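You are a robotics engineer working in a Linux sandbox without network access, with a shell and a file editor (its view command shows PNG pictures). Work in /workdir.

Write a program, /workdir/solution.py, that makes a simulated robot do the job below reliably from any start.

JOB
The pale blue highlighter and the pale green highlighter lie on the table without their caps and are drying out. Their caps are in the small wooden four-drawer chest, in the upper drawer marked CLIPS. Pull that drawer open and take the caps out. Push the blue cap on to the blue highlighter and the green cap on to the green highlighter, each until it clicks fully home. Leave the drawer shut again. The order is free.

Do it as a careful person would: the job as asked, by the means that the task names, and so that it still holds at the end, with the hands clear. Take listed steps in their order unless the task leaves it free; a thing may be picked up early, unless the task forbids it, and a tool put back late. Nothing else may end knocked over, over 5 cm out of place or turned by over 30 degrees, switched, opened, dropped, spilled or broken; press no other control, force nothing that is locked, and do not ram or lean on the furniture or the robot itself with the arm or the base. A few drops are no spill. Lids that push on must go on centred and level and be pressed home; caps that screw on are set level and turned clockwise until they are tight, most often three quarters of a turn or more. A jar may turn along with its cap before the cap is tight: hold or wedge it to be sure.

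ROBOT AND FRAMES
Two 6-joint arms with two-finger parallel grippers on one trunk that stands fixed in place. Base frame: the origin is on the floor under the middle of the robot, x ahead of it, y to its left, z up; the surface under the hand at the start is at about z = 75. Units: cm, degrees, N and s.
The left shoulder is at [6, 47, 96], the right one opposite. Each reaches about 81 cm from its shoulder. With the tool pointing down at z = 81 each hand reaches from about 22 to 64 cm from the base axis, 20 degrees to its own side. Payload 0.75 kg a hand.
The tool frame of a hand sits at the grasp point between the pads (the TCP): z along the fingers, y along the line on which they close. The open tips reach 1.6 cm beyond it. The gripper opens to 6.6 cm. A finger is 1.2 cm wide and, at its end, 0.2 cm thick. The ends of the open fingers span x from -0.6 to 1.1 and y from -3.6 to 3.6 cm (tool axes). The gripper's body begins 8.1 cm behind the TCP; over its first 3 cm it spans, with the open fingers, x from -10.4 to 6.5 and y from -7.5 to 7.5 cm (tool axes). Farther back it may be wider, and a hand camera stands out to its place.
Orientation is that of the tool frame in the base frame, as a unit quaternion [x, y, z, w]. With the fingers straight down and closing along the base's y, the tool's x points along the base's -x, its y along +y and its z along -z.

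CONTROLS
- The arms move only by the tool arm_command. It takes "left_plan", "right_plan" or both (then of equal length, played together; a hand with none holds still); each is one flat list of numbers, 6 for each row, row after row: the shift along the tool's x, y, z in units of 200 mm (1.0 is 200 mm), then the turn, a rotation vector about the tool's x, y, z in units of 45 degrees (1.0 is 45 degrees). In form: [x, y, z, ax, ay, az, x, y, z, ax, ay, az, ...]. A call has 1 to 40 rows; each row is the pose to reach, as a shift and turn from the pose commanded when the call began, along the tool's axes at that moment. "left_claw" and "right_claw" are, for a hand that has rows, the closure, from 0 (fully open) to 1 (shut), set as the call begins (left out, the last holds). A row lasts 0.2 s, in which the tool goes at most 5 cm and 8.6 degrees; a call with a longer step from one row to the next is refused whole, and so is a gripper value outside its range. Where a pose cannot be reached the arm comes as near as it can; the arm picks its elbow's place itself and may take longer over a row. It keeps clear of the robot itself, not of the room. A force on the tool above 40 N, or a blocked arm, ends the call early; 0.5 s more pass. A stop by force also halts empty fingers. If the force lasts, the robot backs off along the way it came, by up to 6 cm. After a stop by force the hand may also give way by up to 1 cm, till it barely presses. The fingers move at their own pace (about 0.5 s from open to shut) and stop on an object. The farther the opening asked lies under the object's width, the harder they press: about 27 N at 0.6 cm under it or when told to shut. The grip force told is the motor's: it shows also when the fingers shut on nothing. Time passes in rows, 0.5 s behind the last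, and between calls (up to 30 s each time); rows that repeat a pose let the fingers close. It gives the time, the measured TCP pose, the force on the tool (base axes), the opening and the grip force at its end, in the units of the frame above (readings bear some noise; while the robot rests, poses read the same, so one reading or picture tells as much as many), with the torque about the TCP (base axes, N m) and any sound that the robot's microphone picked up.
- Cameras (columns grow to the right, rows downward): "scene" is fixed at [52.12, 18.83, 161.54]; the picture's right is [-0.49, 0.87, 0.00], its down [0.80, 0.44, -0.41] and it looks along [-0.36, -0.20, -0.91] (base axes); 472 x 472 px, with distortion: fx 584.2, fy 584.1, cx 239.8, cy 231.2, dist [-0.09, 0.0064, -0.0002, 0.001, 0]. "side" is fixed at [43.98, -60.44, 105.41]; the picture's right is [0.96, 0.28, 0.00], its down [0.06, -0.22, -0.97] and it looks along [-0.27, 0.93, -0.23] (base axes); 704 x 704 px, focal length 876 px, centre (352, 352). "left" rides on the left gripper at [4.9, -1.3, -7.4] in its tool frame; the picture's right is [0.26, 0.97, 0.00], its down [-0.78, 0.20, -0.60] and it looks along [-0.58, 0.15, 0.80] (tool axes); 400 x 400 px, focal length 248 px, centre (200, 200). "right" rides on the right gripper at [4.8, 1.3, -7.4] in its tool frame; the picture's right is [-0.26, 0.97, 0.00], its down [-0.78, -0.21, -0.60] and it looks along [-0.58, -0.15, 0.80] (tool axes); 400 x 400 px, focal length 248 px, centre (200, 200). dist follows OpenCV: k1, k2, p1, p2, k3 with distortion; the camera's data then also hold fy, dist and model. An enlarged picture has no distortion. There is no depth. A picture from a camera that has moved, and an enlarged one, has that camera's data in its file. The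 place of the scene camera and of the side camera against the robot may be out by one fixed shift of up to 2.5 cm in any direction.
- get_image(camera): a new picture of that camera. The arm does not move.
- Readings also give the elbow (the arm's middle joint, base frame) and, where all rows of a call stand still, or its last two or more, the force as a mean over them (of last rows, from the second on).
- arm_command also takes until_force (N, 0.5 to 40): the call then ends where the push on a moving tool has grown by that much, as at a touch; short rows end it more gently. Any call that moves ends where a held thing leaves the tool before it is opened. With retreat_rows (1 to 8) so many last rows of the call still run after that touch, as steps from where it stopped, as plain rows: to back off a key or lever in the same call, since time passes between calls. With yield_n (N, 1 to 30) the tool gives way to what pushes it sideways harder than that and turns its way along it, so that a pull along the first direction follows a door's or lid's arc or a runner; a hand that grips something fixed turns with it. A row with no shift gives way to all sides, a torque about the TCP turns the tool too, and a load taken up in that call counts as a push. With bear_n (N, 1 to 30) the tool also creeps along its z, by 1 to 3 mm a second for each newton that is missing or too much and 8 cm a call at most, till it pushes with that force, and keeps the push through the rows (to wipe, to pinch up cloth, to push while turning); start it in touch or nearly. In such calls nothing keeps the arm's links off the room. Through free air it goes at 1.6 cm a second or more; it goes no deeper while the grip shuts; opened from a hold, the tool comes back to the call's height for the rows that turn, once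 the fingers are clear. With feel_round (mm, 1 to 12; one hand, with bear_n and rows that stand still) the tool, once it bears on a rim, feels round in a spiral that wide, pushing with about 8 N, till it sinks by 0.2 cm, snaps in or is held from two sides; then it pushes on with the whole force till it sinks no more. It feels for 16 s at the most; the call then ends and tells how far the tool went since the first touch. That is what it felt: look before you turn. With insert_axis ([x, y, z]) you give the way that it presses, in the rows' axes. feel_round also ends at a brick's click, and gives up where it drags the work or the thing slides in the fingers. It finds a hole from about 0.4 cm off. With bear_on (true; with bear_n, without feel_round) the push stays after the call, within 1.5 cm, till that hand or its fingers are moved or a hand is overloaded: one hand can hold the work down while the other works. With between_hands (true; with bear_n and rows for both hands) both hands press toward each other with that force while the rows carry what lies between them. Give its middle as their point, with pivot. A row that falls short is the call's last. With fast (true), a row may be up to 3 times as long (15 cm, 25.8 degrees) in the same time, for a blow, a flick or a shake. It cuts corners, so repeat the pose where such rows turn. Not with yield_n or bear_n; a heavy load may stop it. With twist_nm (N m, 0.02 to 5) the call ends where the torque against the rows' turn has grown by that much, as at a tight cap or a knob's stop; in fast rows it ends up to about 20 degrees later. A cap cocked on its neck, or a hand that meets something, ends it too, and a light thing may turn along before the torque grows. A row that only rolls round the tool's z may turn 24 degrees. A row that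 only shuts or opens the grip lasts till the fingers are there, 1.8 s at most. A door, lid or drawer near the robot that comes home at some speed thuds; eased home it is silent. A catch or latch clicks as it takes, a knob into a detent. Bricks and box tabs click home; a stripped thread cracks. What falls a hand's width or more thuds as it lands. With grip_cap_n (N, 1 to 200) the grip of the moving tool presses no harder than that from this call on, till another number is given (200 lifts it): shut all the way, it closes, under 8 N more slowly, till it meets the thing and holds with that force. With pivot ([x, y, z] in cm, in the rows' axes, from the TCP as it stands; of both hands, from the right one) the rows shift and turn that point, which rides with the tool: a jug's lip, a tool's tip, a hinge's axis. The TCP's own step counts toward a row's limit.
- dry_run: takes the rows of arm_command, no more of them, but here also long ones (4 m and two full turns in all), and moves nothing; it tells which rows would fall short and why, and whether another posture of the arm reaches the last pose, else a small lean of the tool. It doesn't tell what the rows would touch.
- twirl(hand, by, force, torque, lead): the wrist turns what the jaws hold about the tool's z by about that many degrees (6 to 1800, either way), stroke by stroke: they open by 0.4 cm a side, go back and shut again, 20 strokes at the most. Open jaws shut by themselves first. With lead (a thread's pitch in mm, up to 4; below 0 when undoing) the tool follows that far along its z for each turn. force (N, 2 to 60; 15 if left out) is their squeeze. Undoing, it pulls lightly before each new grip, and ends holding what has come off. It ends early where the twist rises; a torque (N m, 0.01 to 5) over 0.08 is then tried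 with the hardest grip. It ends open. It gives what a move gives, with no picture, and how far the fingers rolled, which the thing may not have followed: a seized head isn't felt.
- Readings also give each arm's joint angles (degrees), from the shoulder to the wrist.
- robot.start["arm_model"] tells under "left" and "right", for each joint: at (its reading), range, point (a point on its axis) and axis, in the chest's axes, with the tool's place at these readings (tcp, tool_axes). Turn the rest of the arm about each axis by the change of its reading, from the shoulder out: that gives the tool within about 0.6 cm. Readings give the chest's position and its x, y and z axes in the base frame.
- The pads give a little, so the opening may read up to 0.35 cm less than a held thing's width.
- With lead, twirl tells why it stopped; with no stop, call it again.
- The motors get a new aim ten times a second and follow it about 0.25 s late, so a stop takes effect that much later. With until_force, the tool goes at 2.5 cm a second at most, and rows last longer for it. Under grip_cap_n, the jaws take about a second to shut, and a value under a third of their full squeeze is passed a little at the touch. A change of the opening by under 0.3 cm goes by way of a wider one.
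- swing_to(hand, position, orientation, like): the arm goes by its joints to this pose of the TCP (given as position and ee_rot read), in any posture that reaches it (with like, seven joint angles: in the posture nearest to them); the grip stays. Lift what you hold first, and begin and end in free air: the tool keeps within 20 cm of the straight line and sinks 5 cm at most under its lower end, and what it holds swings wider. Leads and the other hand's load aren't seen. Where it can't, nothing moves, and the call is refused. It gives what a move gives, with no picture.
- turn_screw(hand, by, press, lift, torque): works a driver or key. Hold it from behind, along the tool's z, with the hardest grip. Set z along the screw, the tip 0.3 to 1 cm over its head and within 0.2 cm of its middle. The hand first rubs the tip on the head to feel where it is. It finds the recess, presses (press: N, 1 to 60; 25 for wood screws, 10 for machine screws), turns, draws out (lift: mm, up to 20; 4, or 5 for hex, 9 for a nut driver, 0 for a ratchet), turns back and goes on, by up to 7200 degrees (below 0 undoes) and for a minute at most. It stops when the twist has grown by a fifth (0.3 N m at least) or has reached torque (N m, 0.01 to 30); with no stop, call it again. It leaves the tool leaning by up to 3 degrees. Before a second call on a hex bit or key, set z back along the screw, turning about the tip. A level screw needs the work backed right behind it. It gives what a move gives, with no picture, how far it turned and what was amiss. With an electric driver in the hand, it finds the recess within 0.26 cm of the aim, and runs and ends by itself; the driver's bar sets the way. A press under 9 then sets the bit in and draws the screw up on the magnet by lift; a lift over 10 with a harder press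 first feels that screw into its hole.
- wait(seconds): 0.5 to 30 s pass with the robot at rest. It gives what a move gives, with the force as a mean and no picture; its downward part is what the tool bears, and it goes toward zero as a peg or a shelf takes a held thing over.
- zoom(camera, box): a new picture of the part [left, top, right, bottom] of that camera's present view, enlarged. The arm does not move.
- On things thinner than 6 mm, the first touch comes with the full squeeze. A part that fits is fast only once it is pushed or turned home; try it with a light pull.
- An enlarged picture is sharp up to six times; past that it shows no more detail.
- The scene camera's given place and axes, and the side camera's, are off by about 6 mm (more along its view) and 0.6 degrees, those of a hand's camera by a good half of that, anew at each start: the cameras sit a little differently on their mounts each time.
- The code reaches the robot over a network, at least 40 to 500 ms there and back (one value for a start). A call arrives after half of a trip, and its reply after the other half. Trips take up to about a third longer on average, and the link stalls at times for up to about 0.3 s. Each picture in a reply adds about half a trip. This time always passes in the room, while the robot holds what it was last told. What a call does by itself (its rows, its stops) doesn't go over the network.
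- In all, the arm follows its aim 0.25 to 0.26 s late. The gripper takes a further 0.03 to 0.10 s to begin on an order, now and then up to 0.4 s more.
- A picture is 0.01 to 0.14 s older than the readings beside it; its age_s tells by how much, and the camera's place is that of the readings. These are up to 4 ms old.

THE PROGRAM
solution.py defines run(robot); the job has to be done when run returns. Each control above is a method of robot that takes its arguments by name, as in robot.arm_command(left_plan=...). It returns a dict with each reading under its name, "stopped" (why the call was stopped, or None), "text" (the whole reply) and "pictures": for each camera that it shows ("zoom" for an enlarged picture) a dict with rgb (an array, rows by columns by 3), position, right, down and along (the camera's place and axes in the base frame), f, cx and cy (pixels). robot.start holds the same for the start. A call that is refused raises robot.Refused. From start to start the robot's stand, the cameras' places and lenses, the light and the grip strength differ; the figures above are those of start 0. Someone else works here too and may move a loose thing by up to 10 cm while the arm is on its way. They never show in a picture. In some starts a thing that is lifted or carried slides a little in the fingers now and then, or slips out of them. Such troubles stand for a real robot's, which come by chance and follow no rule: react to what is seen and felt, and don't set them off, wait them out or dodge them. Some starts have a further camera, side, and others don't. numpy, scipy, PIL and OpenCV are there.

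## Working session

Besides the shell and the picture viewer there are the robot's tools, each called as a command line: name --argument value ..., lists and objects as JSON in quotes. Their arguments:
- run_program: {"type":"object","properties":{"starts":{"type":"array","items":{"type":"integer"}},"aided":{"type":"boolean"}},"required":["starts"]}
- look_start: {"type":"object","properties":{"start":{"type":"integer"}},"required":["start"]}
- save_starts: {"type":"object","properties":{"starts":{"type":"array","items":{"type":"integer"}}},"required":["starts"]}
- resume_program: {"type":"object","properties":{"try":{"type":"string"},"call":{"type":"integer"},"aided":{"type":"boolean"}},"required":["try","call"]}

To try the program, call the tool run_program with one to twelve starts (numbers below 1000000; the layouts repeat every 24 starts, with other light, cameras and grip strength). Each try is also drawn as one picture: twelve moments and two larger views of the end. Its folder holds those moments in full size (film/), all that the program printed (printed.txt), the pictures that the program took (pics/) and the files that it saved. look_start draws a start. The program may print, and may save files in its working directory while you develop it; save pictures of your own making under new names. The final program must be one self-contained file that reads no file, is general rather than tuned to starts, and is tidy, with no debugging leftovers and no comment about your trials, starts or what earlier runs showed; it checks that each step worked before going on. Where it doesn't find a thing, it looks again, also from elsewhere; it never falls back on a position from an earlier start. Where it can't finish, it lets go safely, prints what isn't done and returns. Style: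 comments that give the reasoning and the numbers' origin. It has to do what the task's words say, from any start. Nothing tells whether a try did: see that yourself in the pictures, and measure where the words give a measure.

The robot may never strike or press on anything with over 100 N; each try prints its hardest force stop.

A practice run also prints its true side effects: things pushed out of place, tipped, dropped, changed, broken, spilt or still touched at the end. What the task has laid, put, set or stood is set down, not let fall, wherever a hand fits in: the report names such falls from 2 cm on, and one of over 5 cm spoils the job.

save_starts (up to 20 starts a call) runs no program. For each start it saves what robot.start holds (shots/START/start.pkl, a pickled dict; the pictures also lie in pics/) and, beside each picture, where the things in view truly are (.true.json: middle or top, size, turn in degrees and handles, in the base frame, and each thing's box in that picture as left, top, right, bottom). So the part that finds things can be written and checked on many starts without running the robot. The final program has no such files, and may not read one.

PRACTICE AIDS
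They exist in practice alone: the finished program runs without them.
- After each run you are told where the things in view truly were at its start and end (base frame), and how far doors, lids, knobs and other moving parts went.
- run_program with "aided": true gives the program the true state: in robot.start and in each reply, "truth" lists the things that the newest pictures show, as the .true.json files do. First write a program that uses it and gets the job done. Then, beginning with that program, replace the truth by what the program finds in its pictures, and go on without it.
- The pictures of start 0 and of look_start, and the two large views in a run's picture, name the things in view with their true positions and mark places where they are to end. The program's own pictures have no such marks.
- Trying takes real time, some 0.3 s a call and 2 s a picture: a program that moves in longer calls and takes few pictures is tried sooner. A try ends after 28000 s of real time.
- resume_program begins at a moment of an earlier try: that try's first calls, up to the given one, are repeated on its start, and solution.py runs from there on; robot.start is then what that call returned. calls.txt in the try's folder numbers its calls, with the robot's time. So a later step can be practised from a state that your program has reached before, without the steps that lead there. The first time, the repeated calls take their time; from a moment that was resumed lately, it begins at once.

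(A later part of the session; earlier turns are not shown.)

View /workdir/pics/m.png

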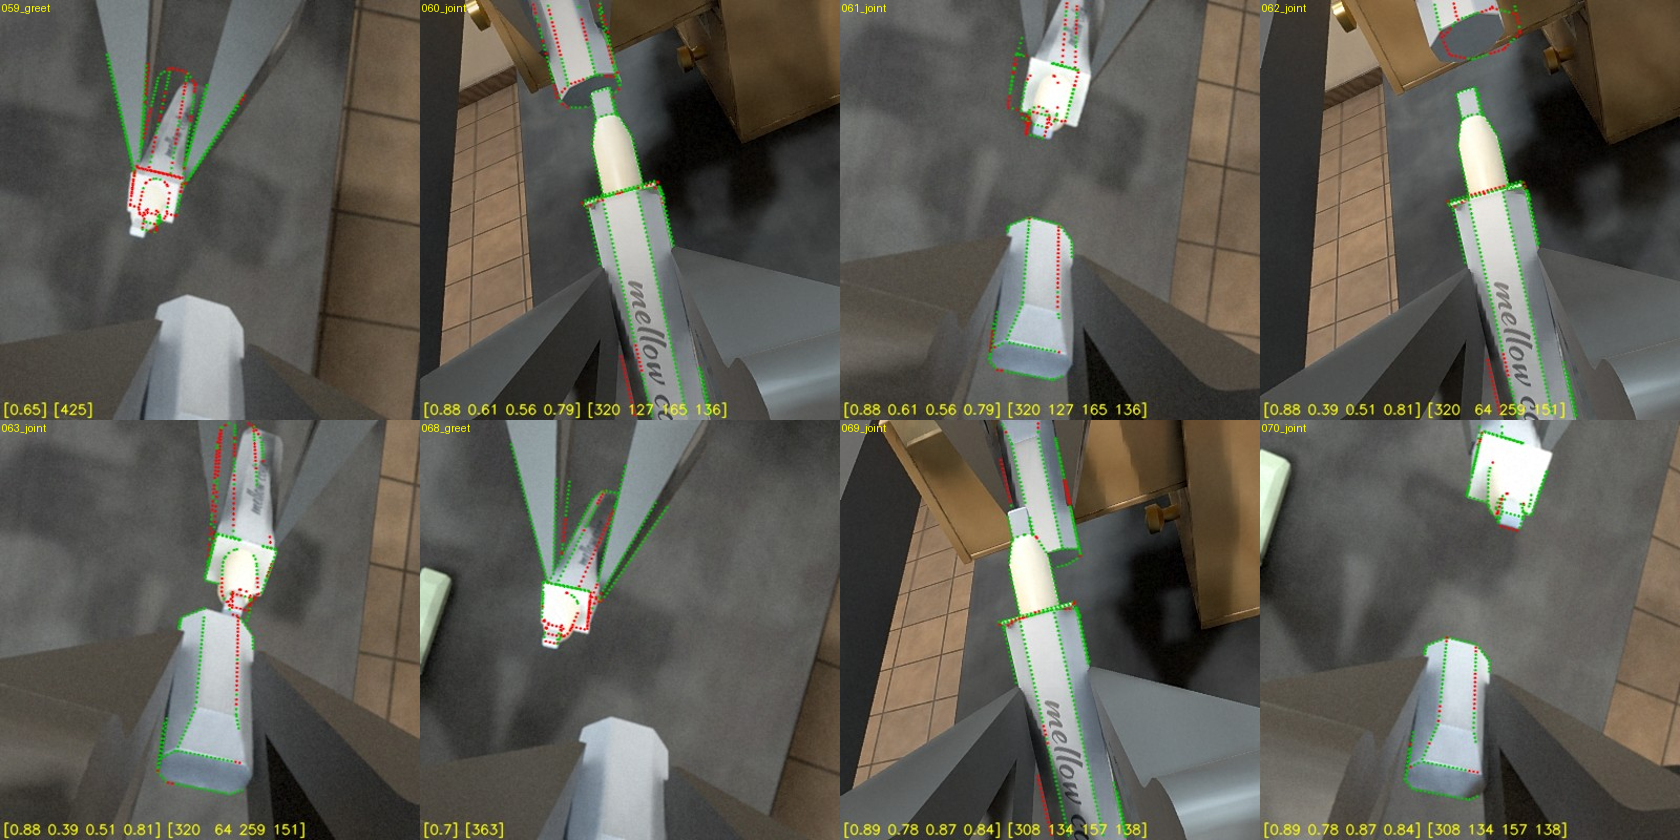

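```bash
cd /workdir/dev && wc -l p*.py && cat p0_geom.py p1_fit.py
```

```text
   67 p0_geom.py
  272 p1_fit.py
   57 p2_shapes.py
  230 p3_arm.py
  201 p4_find.py
  100 p5_plan.py
  721 p6_task.py
 1648 total
import copy

import cv2
import numpy as np
from scipy.ndimage import gaussian_filter1d, map_coordinates
from scipy.spatial import ConvexHull
from scipy.spatial.transform import Rotation

X, Y, Z = np.eye(3)


# ---------------------------------------------------------------- poses (4 x 4 matrices; cm, degrees)

def turn(vector):
    return Rotation.from_rotvec(vector, degrees=True).as_matrix()


def turn_vector(matrix):
    return Rotation.from_matrix(matrix).as_rotvec(degrees=True)


def unit(vector):
    return np.asarray(vector, float) / np.linalg.norm(vector)


def angle(a, b):
    return np.degrees(np.arccos(np.clip(unit(a) @ unit(b), -1, 1)))


def pose(position=(0, 0, 0), axes=np.eye(3)):
    result = np.eye(4)
    result[:3, :3], result[:3, 3] = axes, position
    return result


def inverse(frame):
    return pose(-frame[:3, :3].T @ frame[:3, 3], frame[:3, :3].T)


def carry(frame, points):
    """Points given in the frame, in the axes that the frame itself is given in."""
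    return np.asarray(points, float) @ frame[:3, :3].T + frame[:3, 3]


def moved(frame, shift, rotation=(0, 0, 0)):
    """The frame shifted, and turned about its own origin, both along the outer axes."""
    return pose(frame[:3, 3] + shift, turn(rotation) @ frame[:3, :3])


def nudged(frame, step):
    """The frame shifted by step[:3] and turned by step[3:6] along its own axes."""
    return frame @ pose(step[:3], turn(step[3:6]))


def difference(goal, frame):
    """The shift and the turn, as one vector of six, with which moved() takes the frame to the goal."""
    return np.r_[goal[:3, 3] - frame[:3, 3], turn_vector(goal[:3, :3] @ frame[:3, :3].T)]


def heading(vector):
    return np.degrees(np.arctan2(vector[1], vector[0]))


def hand_axes(yaw, lean):
    """Fingers down and closing along y, then leant with the tips forward, then turned about the vertical."""
    return turn(Z * yaw) @ turn(-Y * lean) @ np.diag([-1.0, 1.0, -1.0])


# ---------------------------------------------------------------- pictures and the fit of shapes to their edges

class Picture:
    """A picture with its camera; .frame has the columns right, down, along and place."""

    def __init__(self, data):
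        u, _, v = np.linalg.svd(np.column_stack([data["right"], data["down"], data["along"]]))
        self.frame = pose(data["position"], u @ v)
        self.f, self.centre = data["f"], np.array([data["cx"], data["cy"]])
        self.k1 = data["dist"][0] if "dist" in data else 0.0
        self.rgb = np.asarray(data["rgb"], np.float32)
        self.size = len(self.rgb)
        self.hidden = []  # convex solids that hide what lies behind them, in the frame's outer axes

    def without(self, solids):
        result = copy.copy(self)
        result.hidden = self.hidden + list(solids)
        return result

    def project(self, points):
        local = (np.asarray(points, float) - self.frame[:3, 3]) @ self.frame[:3, :3]
        flat = local[..., :2] / np.maximum(local[..., 2:], 0.5)
        if self.k1:
            flat = flat * (1 + self.k1 * np.minimum((flat ** 2).sum(-1, keepdims=True), 1.0))
        return flat * self.f + self.centre

    def ray(self, pixel):
        return unit(self.frame[:3, :3] @ np.r_[(np.asarray(pixel) - self.centre) / self.f, 1.0])

    def inside(self, pixels, margin=0):
        return ((pixels > margin) & (pixels < self.size - margin)).all(-1)

    def mask(self, solids, grow=0):
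        result = np.zeros((self.size, self.size), np.uint8)
        for solid in solids:
            hull = cv2.convexHull(np.round((self.project(solid) - 0.5) * 8).astype(np.int32))
            cv2.fillConvexPoly(result, hull, 1, shift=3)
        kernel = cv2.getStructuringElement(cv2.MORPH_ELLIPSE, (2 * abs(grow) + 1,) * 2)
        return (cv2.dilate if grow > 0 else cv2.erode)(result, kernel) > 0

    def resample(self, image, points):
        """What the image (of this picture's size) shows at a grid of points in space; 0 outside it."""
        pixels = (self.project(points) - 0.5).astype(np.float32)
        return cv2.remap(image.astype(np.float32), pixels[..., 0], pixels[..., 1], cv2.INTER_LINEAR)


def sample(image, pixels, order=1):
    return map_coordinates(image, [pixels[..., 1] - 0.5, pixels[..., 0] - 0.5], order=order, mode="nearest")


def outline(picture, solids, frame, spacing=4.0):
    """Points on the outline of convex solids given in the frame, with their outward normals in the picture."""
    hulls = []
    for solid in solids:
        pixels = picture.project(carry(frame, solid))
        order = cv2.convexHull(pixels.astype(np.float32), returnPoints=False).ravel()
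        side = np.roll(pixels[order], -1, 0) - pixels[order]
        length = np.linalg.norm(side, axis=1) + 1e-9
        hulls.append((solid[order], pixels[order], np.c_[side[:, 1], -side[:, 0]] / length[:, None], length))
    points, normals = [], []
    for corners, _, normal, length in hulls:
        ends = np.cumsum(length)
        along = np.arange(spacing / 2, ends[-1], max(spacing, ends[-1] / 600))
        k = np.searchsorted(ends, along)
        share = 1 - (ends[k] - along) / length[k]
        local = corners[k] + share[:, None] * (np.roll(corners, -1, 0)[k] - corners[k])
        pixels = picture.project(carry(frame, local))
        free = np.ones(len(k), bool)
        for other, other_pixels, other_normal, _ in hulls:
            if other is not corners:
                free &= ((pixels[:, None] - other_pixels) * other_normal).sum(-1).max(1) > 1.5
        points.append(local[free])
        normals.append(normal[k][free])
    return np.vstack(points), np.vstack(normals)


def wireframe(picture, solids, frame, spacing=4.0):
    """Like outline, but with the visible creases between facets too."""
    camera = carry(inverse(frame), picture.frame[:3, 3])
    hulls, ends = [ConvexHull(solid) for solid in solids], []
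    for hull in hulls:
        facet, corner = np.nonzero(hull.neighbors > np.arange(len(hull.neighbors))[:, None])
        pair = hull.equations[[facet, hull.neighbors[facet, corner]]]
        facing = (pair @ np.r_[camera, 1] > 0).sum(0)
        shown = (facing == 1) | (facing == 2) & ((pair[0, :, :3] * pair[1, :, :3]).sum(1) < 0.87)  # 30 degrees
        ends.append(hull.points[hull.simplices[facet[:, None], (corner[:, None] + (1, 2)) % 3]][shown])
    ends = np.vstack(ends)
    side = np.diff(picture.project(carry(frame, ends)), axis=1)[:, 0]
    length = np.linalg.norm(side, axis=1) + 1e-9
    total = np.cumsum(length)
    along = np.arange(spacing / 2, total[-1], max(spacing, total[-1] / 1200))
    k = np.searchsorted(total, along)
    points = ends[k, 1] + ((total[k] - along) / length[k])[:, None] * (ends[k, 0] - ends[k, 1])
    free = np.ones(len(k), bool)
    for hull in hulls:  # a point is hidden if its line of sight enters a solid, taken a hair smaller, before it
        near, far = (carry(pose(), at) @ hull.equations[:, :3].T + hull.equations[:, 3] + 0.01 for at in (camera, points))
        share = near / np.where(near == far, 1e-9, near - far)
        free &= np.where(near > far, share, 0).max(1) > np.where(near <= far, share, 1).min(1).clip(max=1)
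    return points[free], (side[:, ::-1] * (1, -1) / length[:, None])[k][free]


class Sight:
    """A shape in one picture, where a measure drawn from the colours falls off across the shape's outline."""

    lines = staticmethod(outline)

    def __init__(self, picture, solids, measure, contrast, margin=3):
        self.picture, self.solids, self.contrast = picture, solids, contrast
        self.image = measure(cv2.GaussianBlur(picture.rgb, (0, 0), 0.8))
        self.blocked = picture.mask(picture.hidden, margin)

    def fall(self, lines, side):
        """How steeply the measure falls along lines of points half a pixel apart, averaged to both sides."""
        profile = sum(sample(self.image, lines + k * side) for k in (-1, 0, 1)) / 3
        return -2 * gaussian_filter1d(profile, 1.5, axis=1, order=1, mode="nearest")

    def edges(self, frame, reach):
        """The shape's points in view, their normals, where the steepest fall near each lies, and if it is clear."""
        points, normals = self.lines(self.picture, self.solids, frame)
        pixels = self.picture.project(carry(frame, points))
        keep = self.picture.inside(pixels, 3) & ~sample(self.blocked, pixels, 0)
        points, normals, pixels = points[keep], normals[keep], pixels[keep]
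        steps = np.arange(-reach - 2, reach + 2.01, 0.5)
        line = pixels[:, None] + steps[:, None] * normals[:, None]
        fall = self.fall(line, normals[:, None, ::-1] * (1.5, -1.5))
        fall[sample(self.blocked, line, 0) | ~self.picture.inside(line, 1)] = 0
        peak = (fall >= np.roll(fall, 1, 1)) & (fall >= np.roll(fall, -1, 1)) & (np.abs(steps) <= reach)
        score = fall * peak * (1 - 0.5 * (steps / reach) ** 2)
        best, rows = np.clip(score.argmax(1), 1, len(steps) - 2), np.arange(len(points))
        before, top, after = (fall[rows, best + k] for k in (-1, 0, 1))
        offset = steps[best] + np.clip(0.25 * (before - after) / np.minimum(before - 2 * top + after, -1e-9), -0.5, 0.5)
        return points, normals, pixels + offset[:, None] * normals, (score[rows, best] > 0) & (top > self.contrast)

    def evidence(self, pixels, normals, blur):
        """How much each pixel looks like an edge with that normal, give or take blur pixels."""
        across = normals * max(2.5, blur)
        return np.clip(sample(self.image, pixels - across, 0) - sample(self.image, pixels + across, 0), 0, 20 * self.contrast)

    def scores(self, frame, shifts, step):
        """How well the shape fits in the frame after each of the shifts, which are step apart."""
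        points, normals = self.lines(self.picture, self.solids, frame, 7.0)
        pixels = self.picture.project(carry(frame, points) + shifts[:, None])
        evidence = self.evidence(pixels, normals, 0.8 * step * self.picture.f / np.linalg.norm((frame - self.picture.frame)[:3, 3]))
        return (evidence * (self.picture.inside(pixels) & ~sample(self.blocked, pixels, 0))).mean(-1)

    def sweep(self, guesses, axes, reach, step):
        """The guess that fits best once it is shifted by up to reach (three numbers) along the axes."""
        shifts = grid(reach, step) @ axes.T
        scores = np.array([self.scores(guess, shifts, min(step)) for guess in guesses])
        guess, shift = np.unravel_index(scores.argmax(), scores.shape)
        return moved(guesses[guess], shifts[shift])


class CloseSight(Sight):
    """A shape so near that its facets show. A shaded facet may be darker than what is behind it, and a crease stronger
    than the outline beside it; so all edges are modelled, and any change of colour across them counts."""

    lines = staticmethod(wireframe)

    def __init__(self, picture, solids):
        super().__init__(picture, solids, lambda rgb: np.stack([brightness(rgb), 1.5 * coolness(rgb)]), 0.012)
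        self.blocked |= cv2.erode((picture.rgb.min(-1) > 240).astype(np.uint8), np.ones((9, 9))) > 0  # overexposed
        self.maps = {}

    def fall(self, lines, side):
        profiles = [sum(sample(image, lines + k * side) for k in (-1, 0, 1)) / 3 for image in self.image]
        return 2 * np.linalg.norm(gaussian_filter1d(np.array(profiles), 1.5, axis=2, order=1, mode="nearest"), axis=0)

    def evidence(self, pixels, normals, blur):
        size = int(np.clip(round(blur), 1, 6))
        if size not in self.maps:  # for each of 12 directions: the edges that face that way, weak ones nearly as strong
            down, right = np.gradient([cv2.GaussianBlur(image, (0, 0), 0.8) for image in self.image], axis=(1, 2))
            whole = np.sqrt((right ** 2 + down ** 2).sum(0)) + 1e-9
            parts = [np.linalg.norm(right * np.cos(way) + down * np.sin(way), axis=0) for way in np.arange(12) * np.pi / 12]
            self.maps[size] = np.array([cv2.GaussianBlur(cv2.dilate(((part / whole) ** 8 * whole ** 2 / (whole ** 2 + 0.025 ** 2)).astype(np.float32),
                                                                    np.ones((size // 2 * 2 + 1,) * 2)), (0, 0), size / 2) for part in parts])
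        column, row = np.clip(pixels, 0, self.picture.size - 1).astype(int).transpose(2, 0, 1)
        return self.maps[size][np.round(np.arctan2(normals[:, 1], normals[:, 0]) * 12 / np.pi).astype(int) % 12, row, column] - 0.15


def toward(picture, point):
    """Axes across and along the line of sight to the point."""
    ray = unit(point - picture.frame[:3, 3])
    across = unit(np.cross(picture.frame[:3, 1], ray))
    return np.column_stack([across, np.cross(ray, across), ray])


def grid(reach, step):
    return box(*(np.arange(-(far // near), far // near + 1) * near for far, near in zip(reach, step)))


def rivals(shifts, scores, count):
    """The best-scoring shifts that lie over 0.8 cm apart in their first two numbers, that is, across the view."""
    for _ in range(count):
        best = shifts[scores.argmax()]
        yield best
        scores = np.where(np.linalg.norm((shifts - best)[:, :2], axis=1) < 0.8, -np.inf, scores)


def best_of(fits, enough):
    """The fit with the most points for it over those against it; or the first that is good enough and well in view."""
    tried = []
    for fit in fits:
        tried.append(fit)
        if fit.overall > enough and fit.seen.sum() > 0.7 * tried[0].seen.sum():
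            return fit
    return max(tried, key=lambda fit: fit.seen.sum() * (fit.overall - 0.4))


class Fit:
    """Finds the numbers x that lay shapes on their edges.

    place(x) gives one frame for each sight; spread is how far each number is expected to lie from 0. For each
    sight .seen counts its outline points in view and .share tells which part of them has an edge within 1.5 px.
    """

    EDGE_NOISE = 2.0  # px; well over one point's scatter, since neighbours along an edge err together

    def __init__(self, sights, place, spread, reaches, start=None):
        spread = np.asarray(spread, float)
        x = np.zeros(len(spread)) if start is None else np.array(start, float)
        for reach in reaches:
            edges = [sight.edges(frame, reach) for sight, frame in zip(sights, place(x))]

            def misses(values):
                return np.concatenate([((sight.picture.project(carry(frame, points)) - found) * normals).sum(1)
                                       for sight, frame, (points, normals, found, _) in zip(sights, place(values), edges)])

            clear = np.concatenate([edge[3] for edge in edges])
            miss = misses(x)
            slope = np.column_stack([(misses(x + step) - miss) / 1e-3 for step in np.diag(spread * 1e-3)])
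            step = np.zeros(len(x))
            for width in np.geomspace(1.5 * reach, max(1.0, reach / 4), 6):
                weight = clear / (1 + ((miss + slope @ step) / width) ** 2) ** 2 / max(self.EDGE_NOISE, reach / 2) ** 2
                normal = slope.T @ (weight[:, None] * slope) + np.eye(len(x))
                step = -np.linalg.solve(normal, slope.T @ (weight * miss) + x / spread)
            x = x + step * spread
        good = np.split(clear & (np.abs(misses(x)) < 1.5), np.cumsum([len(edge[0]) for edge in edges])[:-1])
        self.x, self.frames = x, place(x)
        self.seen = np.array([len(part) for part in good])
        self.share = np.array([part.sum() / max(len(part), 1) for part in good])
        self.overall = self.share @ self.seen / max(self.seen.sum(), 1)


def brightness(rgb):
    return np.log(rgb.mean(-1) + 12)


def darkness(rgb):
    return -brightness(rgb)


def blueness(rgb):
    """Wood and brass reflect little blue, so paper and pale plastic stand out against them in it."""
    return np.log(rgb[..., 2] + 12)


def woodness(rgb):
    """Red less blue, against the brightness round about: a ratio pixel by pixel would shift blurred edges."""
    return (rgb[..., 0] - rgb[..., 2]) / cv2.GaussianBlur(rgb[..., 0] + rgb[..., 2] + 20, (0, 0), 8)


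def coolness(rgb):
    """Pale blue and pale green against wood, however each is shaded."""
    return np.log((rgb[..., 1] + rgb[..., 2]) / 2 + 8) - np.log(rgb[..., 0] + 8)


def narrowing(picture, point, slack):
    """Reaches for a fit, in px: from what a slack of so many cm comes to at that point, down to 3."""
    widest = max(slack * picture.f / np.linalg.norm(point - picture.frame[:3, 3]), 3)
    return np.r_[np.geomspace(widest, 3, 6), 3]
```

```bash
cd /workdir/dev && cat p2_shapes.py p3_arm.py
```

```text
# ---------------------------------------------------------------- shapes (measured in enlarged pictures)

TABLE = 75.0


def box(xs, ys, zs):
    return np.array([(x, y, z) for x in xs for y in ys for z in zs], float)


def stacked(*sections):
    """A convex solid through cross-sections, each given as (z, corners in x and y)."""
    return np.array([(x, y, z) for z, corners in sections for x, y in corners])


def circle(diameter):
    around = np.radians(np.arange(0, 360, 15))
    return diameter / 2 * np.c_[np.cos(around), np.sin(around)]


def octagon(*corners):
    return [(i * x, j * y) for x, y in corners for i in (-1, 1) for j in (-1, 1)]


# Pen and cap share one frame once the cap is home: its origin is at the pen's shoulder and the cap's mouth, z runs
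# from the pen's tail to the cap's closed end, x across the thin way and y across the wide way.
THIN, WIDE, BARREL, NOSE, CAP_LENGTH = 1.2, 1.5, 9.05, 2.13, 3.6
OCTAGON, CAP_END = octagon((THIN / 2, 0.34), (0.26, WIDE / 2)), octagon((0.42, 0.55), (0.18, WIDE / 2))
FACETS = (0, 40, 90, -40)  # the ways in which the octagon's pairs of flats face
PEN = [stacked((-BARREL, OCTAGON), (-0.04, OCTAGON)),
       box((-THIN / 2, THIN / 2), (-WIDE / 2, WIDE / 2), (-0.04, 0)),
       stacked((0, circle(0.84)), (1.15, circle(0.84)), (1.58, circle(0.52))),
       box((-0.12, 0.12), (-0.2, 0.2), (1.58, NOSE))]
CAP = [stacked((0, OCTAGON), (2.75, OCTAGON), (CAP_LENGTH, CAP_END))]
CAPPED = [stacked((-BARREL, OCTAGON), (2.75, OCTAGON), (CAP_LENGTH, CAP_END))]

# The chest's frame has its origin at the foot of the front's middle, x into the chest, y to the left and z up.
CHEST = box((0, 15), (-12.5, 12.5), (0, 15))
COLUMN, ROW = 6.1, 7.2  # the drawers lie this far to either side of the middle, and this far above each other
LABEL_Z, KNOB_Z = 12.88, 10.5  # of the upper drawers: the label's middle and that of the knob's head
LABEL = box((-0.08,), (-2.5, 2.5), (-0.75, 0.75))
LABELS = [LABEL + (0, y, z) for y in (-COLUMN, COLUMN) for z in (LABEL_Z, LABEL_Z - ROW)]
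TRAVEL, DRAWER_FLOOR = 11.0, 8.2
FRONT, TRAY = box((0, 0.65), (-5.7, 5.7), (7.85, 14.3)), box((0.65, 12), (-5.5, 5.5), (7.85, 13.5))
RIMS, TOP = [box((0.65, 12), (5.1 * side, 5.5 * side), (13.5,)) for side in (-1, 1)], CHEST[1::2]  # lit from above

TIP = np.array([0.42, 0.0, 1.61])  # the middle of the fingers' ends in the tool frame


def fingers(opening):
    """In the tool frame: the fingers' ends, which have straight edges, and hulls round their roots."""
    def solid(side, *levels):  # each level: the way back from the tip, the way back that sets its width, thickness
        return np.array([(x, side * (opening / 2 + y), TIP[2] - back) for back, spread, thick in levels
                         for x in (-0.07 - 0.35 * spread, 0.91 + 0.2 * spread) for y in (0.1 * back, thick)])
    return ([solid(side, (0, 0, 0.15), (4, 4, 1.98)) for side in (-1, 1)],
            [solid(side, (3.7, 3.7, 1.85), (5, 5.5, 2.4), (6.2, 6.6, 2.6), (9, 6, 2.7)) for side in (-1, 1)])


# ---------------------------------------------------------------- the arms

class Trouble(Exception):
    """A step did not work out."""


class Arm:
    """One arm with its hand and camera. Its poses are as its own motors read them, which is up to 2 cm and 6 degrees
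    from the truth; so whatever it must meet exactly is found with its own camera from close by."""

    JOINTS = [0, 1, 3, 4, 5, 6]  # the readings' third entry is no joint
    # Degrees by which each joint's aim must lead before it turns down or up. Friction and weight set them, so they
    # change with the posture and are learnt anew from every move; these are their means over the table.
    LEADS = np.array([[-0.17, -1.5, -0.35, -0.1, -0.45, -0.25], [0.13, 0.6, 0.48, 0.3, -0.1, 0.1]])
    STIFFNESS = np.array([3.0, 3.7, 6.0, 1.0, 2.1, 1.0])  # N m for each degree that it leads by more
    SPARE = np.array([15, 15, 33, 15, 15, 22])  # degrees that each joint may need for a correction of 5 cm and 10 degrees
    FULL = 6.6  # the widest opening

    def __init__(self, robot, side, team):
        self.robot, self.side, self.team = robot, side, team
        self.model = {key: np.array(value) for key, value in robot.start["arm_model"][side].items()}
        self.trunk = np.array(robot.start["chest position"], float)
        # The robot stops 5 degrees short of a joint's end and keeps the elbow bent by 15; the aim leads by 2 more.
        self.limits = self.model["range"][self.JOINTS].T + np.array([[7, 7, 19, 7, 7, 7], [-7] * 6])
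        self.note(robot.start)
        self.aim, self.leads = self.tool, self.LEADS.copy()
        self.lens = Picture(robot.start["pictures"][side])
        self.mount = inverse(self.tool) @ self.lens.frame  # the camera's frame in the tool's
        self.still, self.heard = True, ""

    def call(self, control, **arguments):
        """Calls a control of the robot, and lets both arms take note of the reply."""
        try:
            reply = getattr(self.robot, control)(**arguments)
        except self.robot.Refused as refusal:
            raise Trouble(f"the robot refused a call ({refusal})") from refusal
        for arm in self.team:
            arm.heard += str(reply.get("heard", ""))
            if "left_position" in reply:
                arm.note(reply)
                arm.still = control == "wait"
        return reply

    def note(self, reply):
        self.tool = pose(reply[self.side + "_position"], Rotation.from_quat(reply[self.side + "_ee_rot"]).as_matrix())
        self.joints = np.array(reply[self.side + "_joint angles"], float)[self.JOINTS]
        self.opening = reply[self.side + "_opening"]

    def kinematics(self, joints):
        """The tool's pose at these joint angles, and how it shifts and turns with each."""
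        frame, lines = pose(self.trunk), []
        for value, k in zip(joints, self.JOINTS):
            axis, point = unit(self.model["axis"][k]), self.model["point"][k]
            lines.append((frame[:3, :3] @ axis, carry(frame, point)))
            rotation = turn(axis * (value - self.model["at"][k]))
            frame = frame @ pose(point - rotation @ point, rotation)
        tool = frame @ pose(self.model["tcp"], self.model["tool_axes"].T)
        axes, points = np.array(lines).transpose(1, 0, 2)
        return tool, np.vstack([np.radians(np.cross(axes, tool[:3, 3] - points)).T, axes.T])

    def follow(self, path):
        """The joint angles, and their effects on the tool, along a path of poses."""
        joints, states = self.joints, []
        for goal in path:
            for _ in range(3):
                tool, effect = self.kinematics(joints)
                joints = joints + np.clip(joint_turns(effect, difference(goal, tool)), -10, 10)
            states.append((joints, effect))
        return states

    def spare(self, joints):
        """How far the joints are from their limits, as a share of what a large correction may need."""
        return np.min(np.array([joints - self.limits[0], self.limits[1] - joints]) / self.SPARE)

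    def route(self, goal, pace):
        """Poses on the straight way to the goal, turning the long way round where the wrist's stop bars the short,
        and the joints' states there; or None."""
        shift, short = np.split(difference(goal, self.tool), 2)
        size = np.linalg.norm(short)
        for rotation in [short] + ([short * (1 - 360 / size)] if size > 45 else []):
            count = int(np.ceil(max(np.linalg.norm(shift) / pace, np.linalg.norm(rotation) / 6, 1)))
            path = [moved(self.tool, shift * share, rotation * share) for share in np.linspace(0, 1, count + 1)]
            states = self.follow(path)
            spares = np.array([self.spare(joints) for joints, _ in states])
            if (spares > min(spares[0] - 0.02, 0)).all() and np.abs(difference(goal, self.kinematics(states[-1][0])[0])).max() < 0.5:
                return path, states
        return None

    def reaches(self, goal, spare=0.0):
        """Whether the arm gets there with that much to spare; and with the wrist bent, or it would move coarsely."""
        route = self.route(goal, 5.0)
        return route is not None and min(self.spare(route[1][-1][0]), abs(route[1][-1][0][4]) / 30) > spare

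    def rows(self, aims):
        steps = [inverse(self.aim) @ aim for aim in aims]
        return [float(value) for step in steps for value in np.r_[step[:3, 3] / 20, turn_vector(step[:3, :3]) / 45]]

    def play(self, aims, opening=None, partner_aims=None):
        """Sends poses as rows; and as many for the other arm, if they are given."""
        plans = [(self, aims)] + [(arm, partner_aims) for arm in self.team if partner_aims and arm is not self]
        for first in range(0, len(aims), 40):
            order = {arm.side + "_plan": arm.rows(plan[first:first + 40]) for arm, plan in plans}
            if opening is not None:
                order[self.side + "_claw"] = float(np.clip(1 - opening / self.FULL, 0, 1))
            reply = self.call("arm_command", **order)
            for arm, plan in plans:
                arm.aim = plan[:first + 40][-1]
                if reply["stopped"] or np.linalg.norm(arm.aim[:3, 3] - arm.tool[:3, 3]) > 7:
                    arm.aim = arm.tool  # after a stop, or out of reach, the robot aims where the arm has got to
            if self.aim is self.tool:
                break
        return reply

    def rest(self):
        """Lets the arms come to a stand and reads them again: they creep by a millimetre after a move."""
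        if not self.still:
            self.call("wait", seconds=0.5)

    def strain(self, force, point):
        """The shift and turn of the aim at which the resting arm would bear on the point with that force."""
        effect = self.follow([self.tool])[0][1]
        load = np.r_[np.degrees(force), np.cross(point - self.tool[:3, 3], force)] / 100
        return effect @ (effect.T @ load / self.STIFFNESS)

    def move(self, goal, pace=2.0, opening=None):
        """Goes straight to the goal at so many cm a row. Each joint's aim leads by what the joint needs to move."""
        route = self.route(goal, pace)
        if route is None:  # the robot would silently aim at the nearest pose instead, and all later rows would be off
            raise Trouble(f"a pose is out of the {self.side} arm's reach")
        path, states = route
        first, effect = states[0]
        lead, anchor, way, aims = np.clip(self.lag(effect), *self.leads), first, np.zeros(6), []
        for place, (joints, effect) in zip(path[1:], states[1:]):
            going = np.abs(joints - anchor) > 0.04
            way, anchor = np.where(going, np.sign(joints - anchor), way), np.where(going, joints, anchor)
            lead = np.select([way < 0, way > 0], self.leads, lead)
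            aims.append(moved(place, *np.split(effect @ lead, 2)))
        reply = self.play(spread_out(self.aim, aims + aims[-1:]), opening)
        if not reply["stopped"]:
            joints, effect = self.follow([self.tool])[0]
            lag = self.lag(effect)
            # A joint that went shows its lead; one that stayed shows only that its lead is greater.
            shown = (np.abs(joints - first) > 0.1) & going | (way * (lag - lead) > 0)
            self.leads += 0.7 * (lag - self.leads) * (shown & np.array([way < 0, way > 0]))
            self.leads = np.sort(np.clip(self.leads, self.LEADS - 1.5, self.LEADS + 1.5), axis=0)
        return reply

    def lag(self, effect):
        return joint_turns(effect, difference(self.aim, self.tool))

    def push(self, shift, pace=0.5):
        """Shifts the aim itself, so that a force that the hand already exerts is kept."""
        count = int(np.ceil(max(np.linalg.norm(shift) / pace, 1)))
        return self.play([moved(self.aim, np.multiply(shift, k / count)) for k in range(1, count + 1)])

    def grip(self, opening):
        """Sets the fingers and waits for them: they need up to 0.5 s to begin and 0.5 s to go."""
        if self.play([self.aim] * 5, opening)["stopped"]:  # a stop halts them, and friction alone can set one off
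            self.play([self.aim] * 5, opening)

    def relax(self):
        """Makes the robot aim where the hand is. Rows count from the aim, so this clears any error in our record of it."""
        here, self.leads = self.tool, self.LEADS.copy()
        self.call("swing_to", hand=self.side, position=here[:3, 3].tolist(), like=np.insert(self.joints, 2, 0).tolist(),
                  orientation=Rotation.from_matrix(here[:3, :3]).as_quat().tolist())
        self.aim = here

    def look(self, at=None):
        """A picture from the hand, enlarged round the given points if there are any."""
        self.rest()
        if at is None:
            data = self.call("get_image", camera=self.side)["pictures"][self.side]
        else:
            self.lens.frame = self.tool @ self.mount
            data = self.call("zoom", camera=self.side, box=window(self.lens, at))["pictures"]["zoom"]
        picture = Picture(data)
        picture.frame = self.tool @ self.mount
        picture.hidden = [carry(self.tool, solid) for part in fingers(self.opening) for solid in part]
        return picture

    def learn_mount(self, views):
        """Finds where the camera really sits from where the fingers show in views, given as (picture, opening)."""
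        camera = self.mount[:3, 3]

        def fingers_frame(x):
            return pose(camera + x[:3], turn(x[3:])) @ pose(-camera)

        def sights(x, margin):
            result = []
            for picture, opening in views:
                ends, roots = fingers(opening)
                own = copy.copy(picture)
                own.frame, own.hidden = self.mount, [carry(fingers_frame(x), root) for root in roots]
                result.append(Sight(own, ends, darkness, 0.08, margin))
            return result

        fit, x = None, np.zeros(6)
        for margin, reaches in ((14, (28, 20, 14, 10)), (6, (10, 6, 4, 3))):
            fit = Fit(sights(x, margin), lambda v: [fingers_frame(v)] * len(views), [0.35] * 6, reaches, x)
            x = fit.x
        if fit.share.mean() < 0.4:
            return False
        self.mount = inverse(fit.frames[0]) @ self.mount
        return True


def joint_turns(effect, motion):
    return np.linalg.solve(effect.T @ effect + 1e-4 * np.eye(6), effect.T @ motion)


def spread_out(start, aims):
    """The poses, with more put between those that lie too far apart for one row (5 cm, 8.6 degrees)."""
    result = []
    for aim in aims:
        shift, rotation = np.split(difference(aim, start), 2)
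        count = int(np.ceil(max(np.linalg.norm(shift) / 4.5, np.linalg.norm(rotation) / 8, 1)))
        result += [moved(start, shift * k / count, rotation * k / count) for k in range(1, count + 1)]
        start = aim
    return result


def window(picture, points):
    """The square part of a picture that holds the points, enlarging six times at most."""
    pixels = np.clip(picture.project(np.reshape(points, (-1, 3))), 0, picture.size)
    low, high = pixels.min(0), pixels.max(0)
    size = int(np.clip((high - low).max(), picture.size / 6 + 1, picture.size - 1))
    left, top = np.clip((low + high - size) / 2, 0, picture.size - size).astype(int).tolist()
    return [left, top, left + size, top + size]
```

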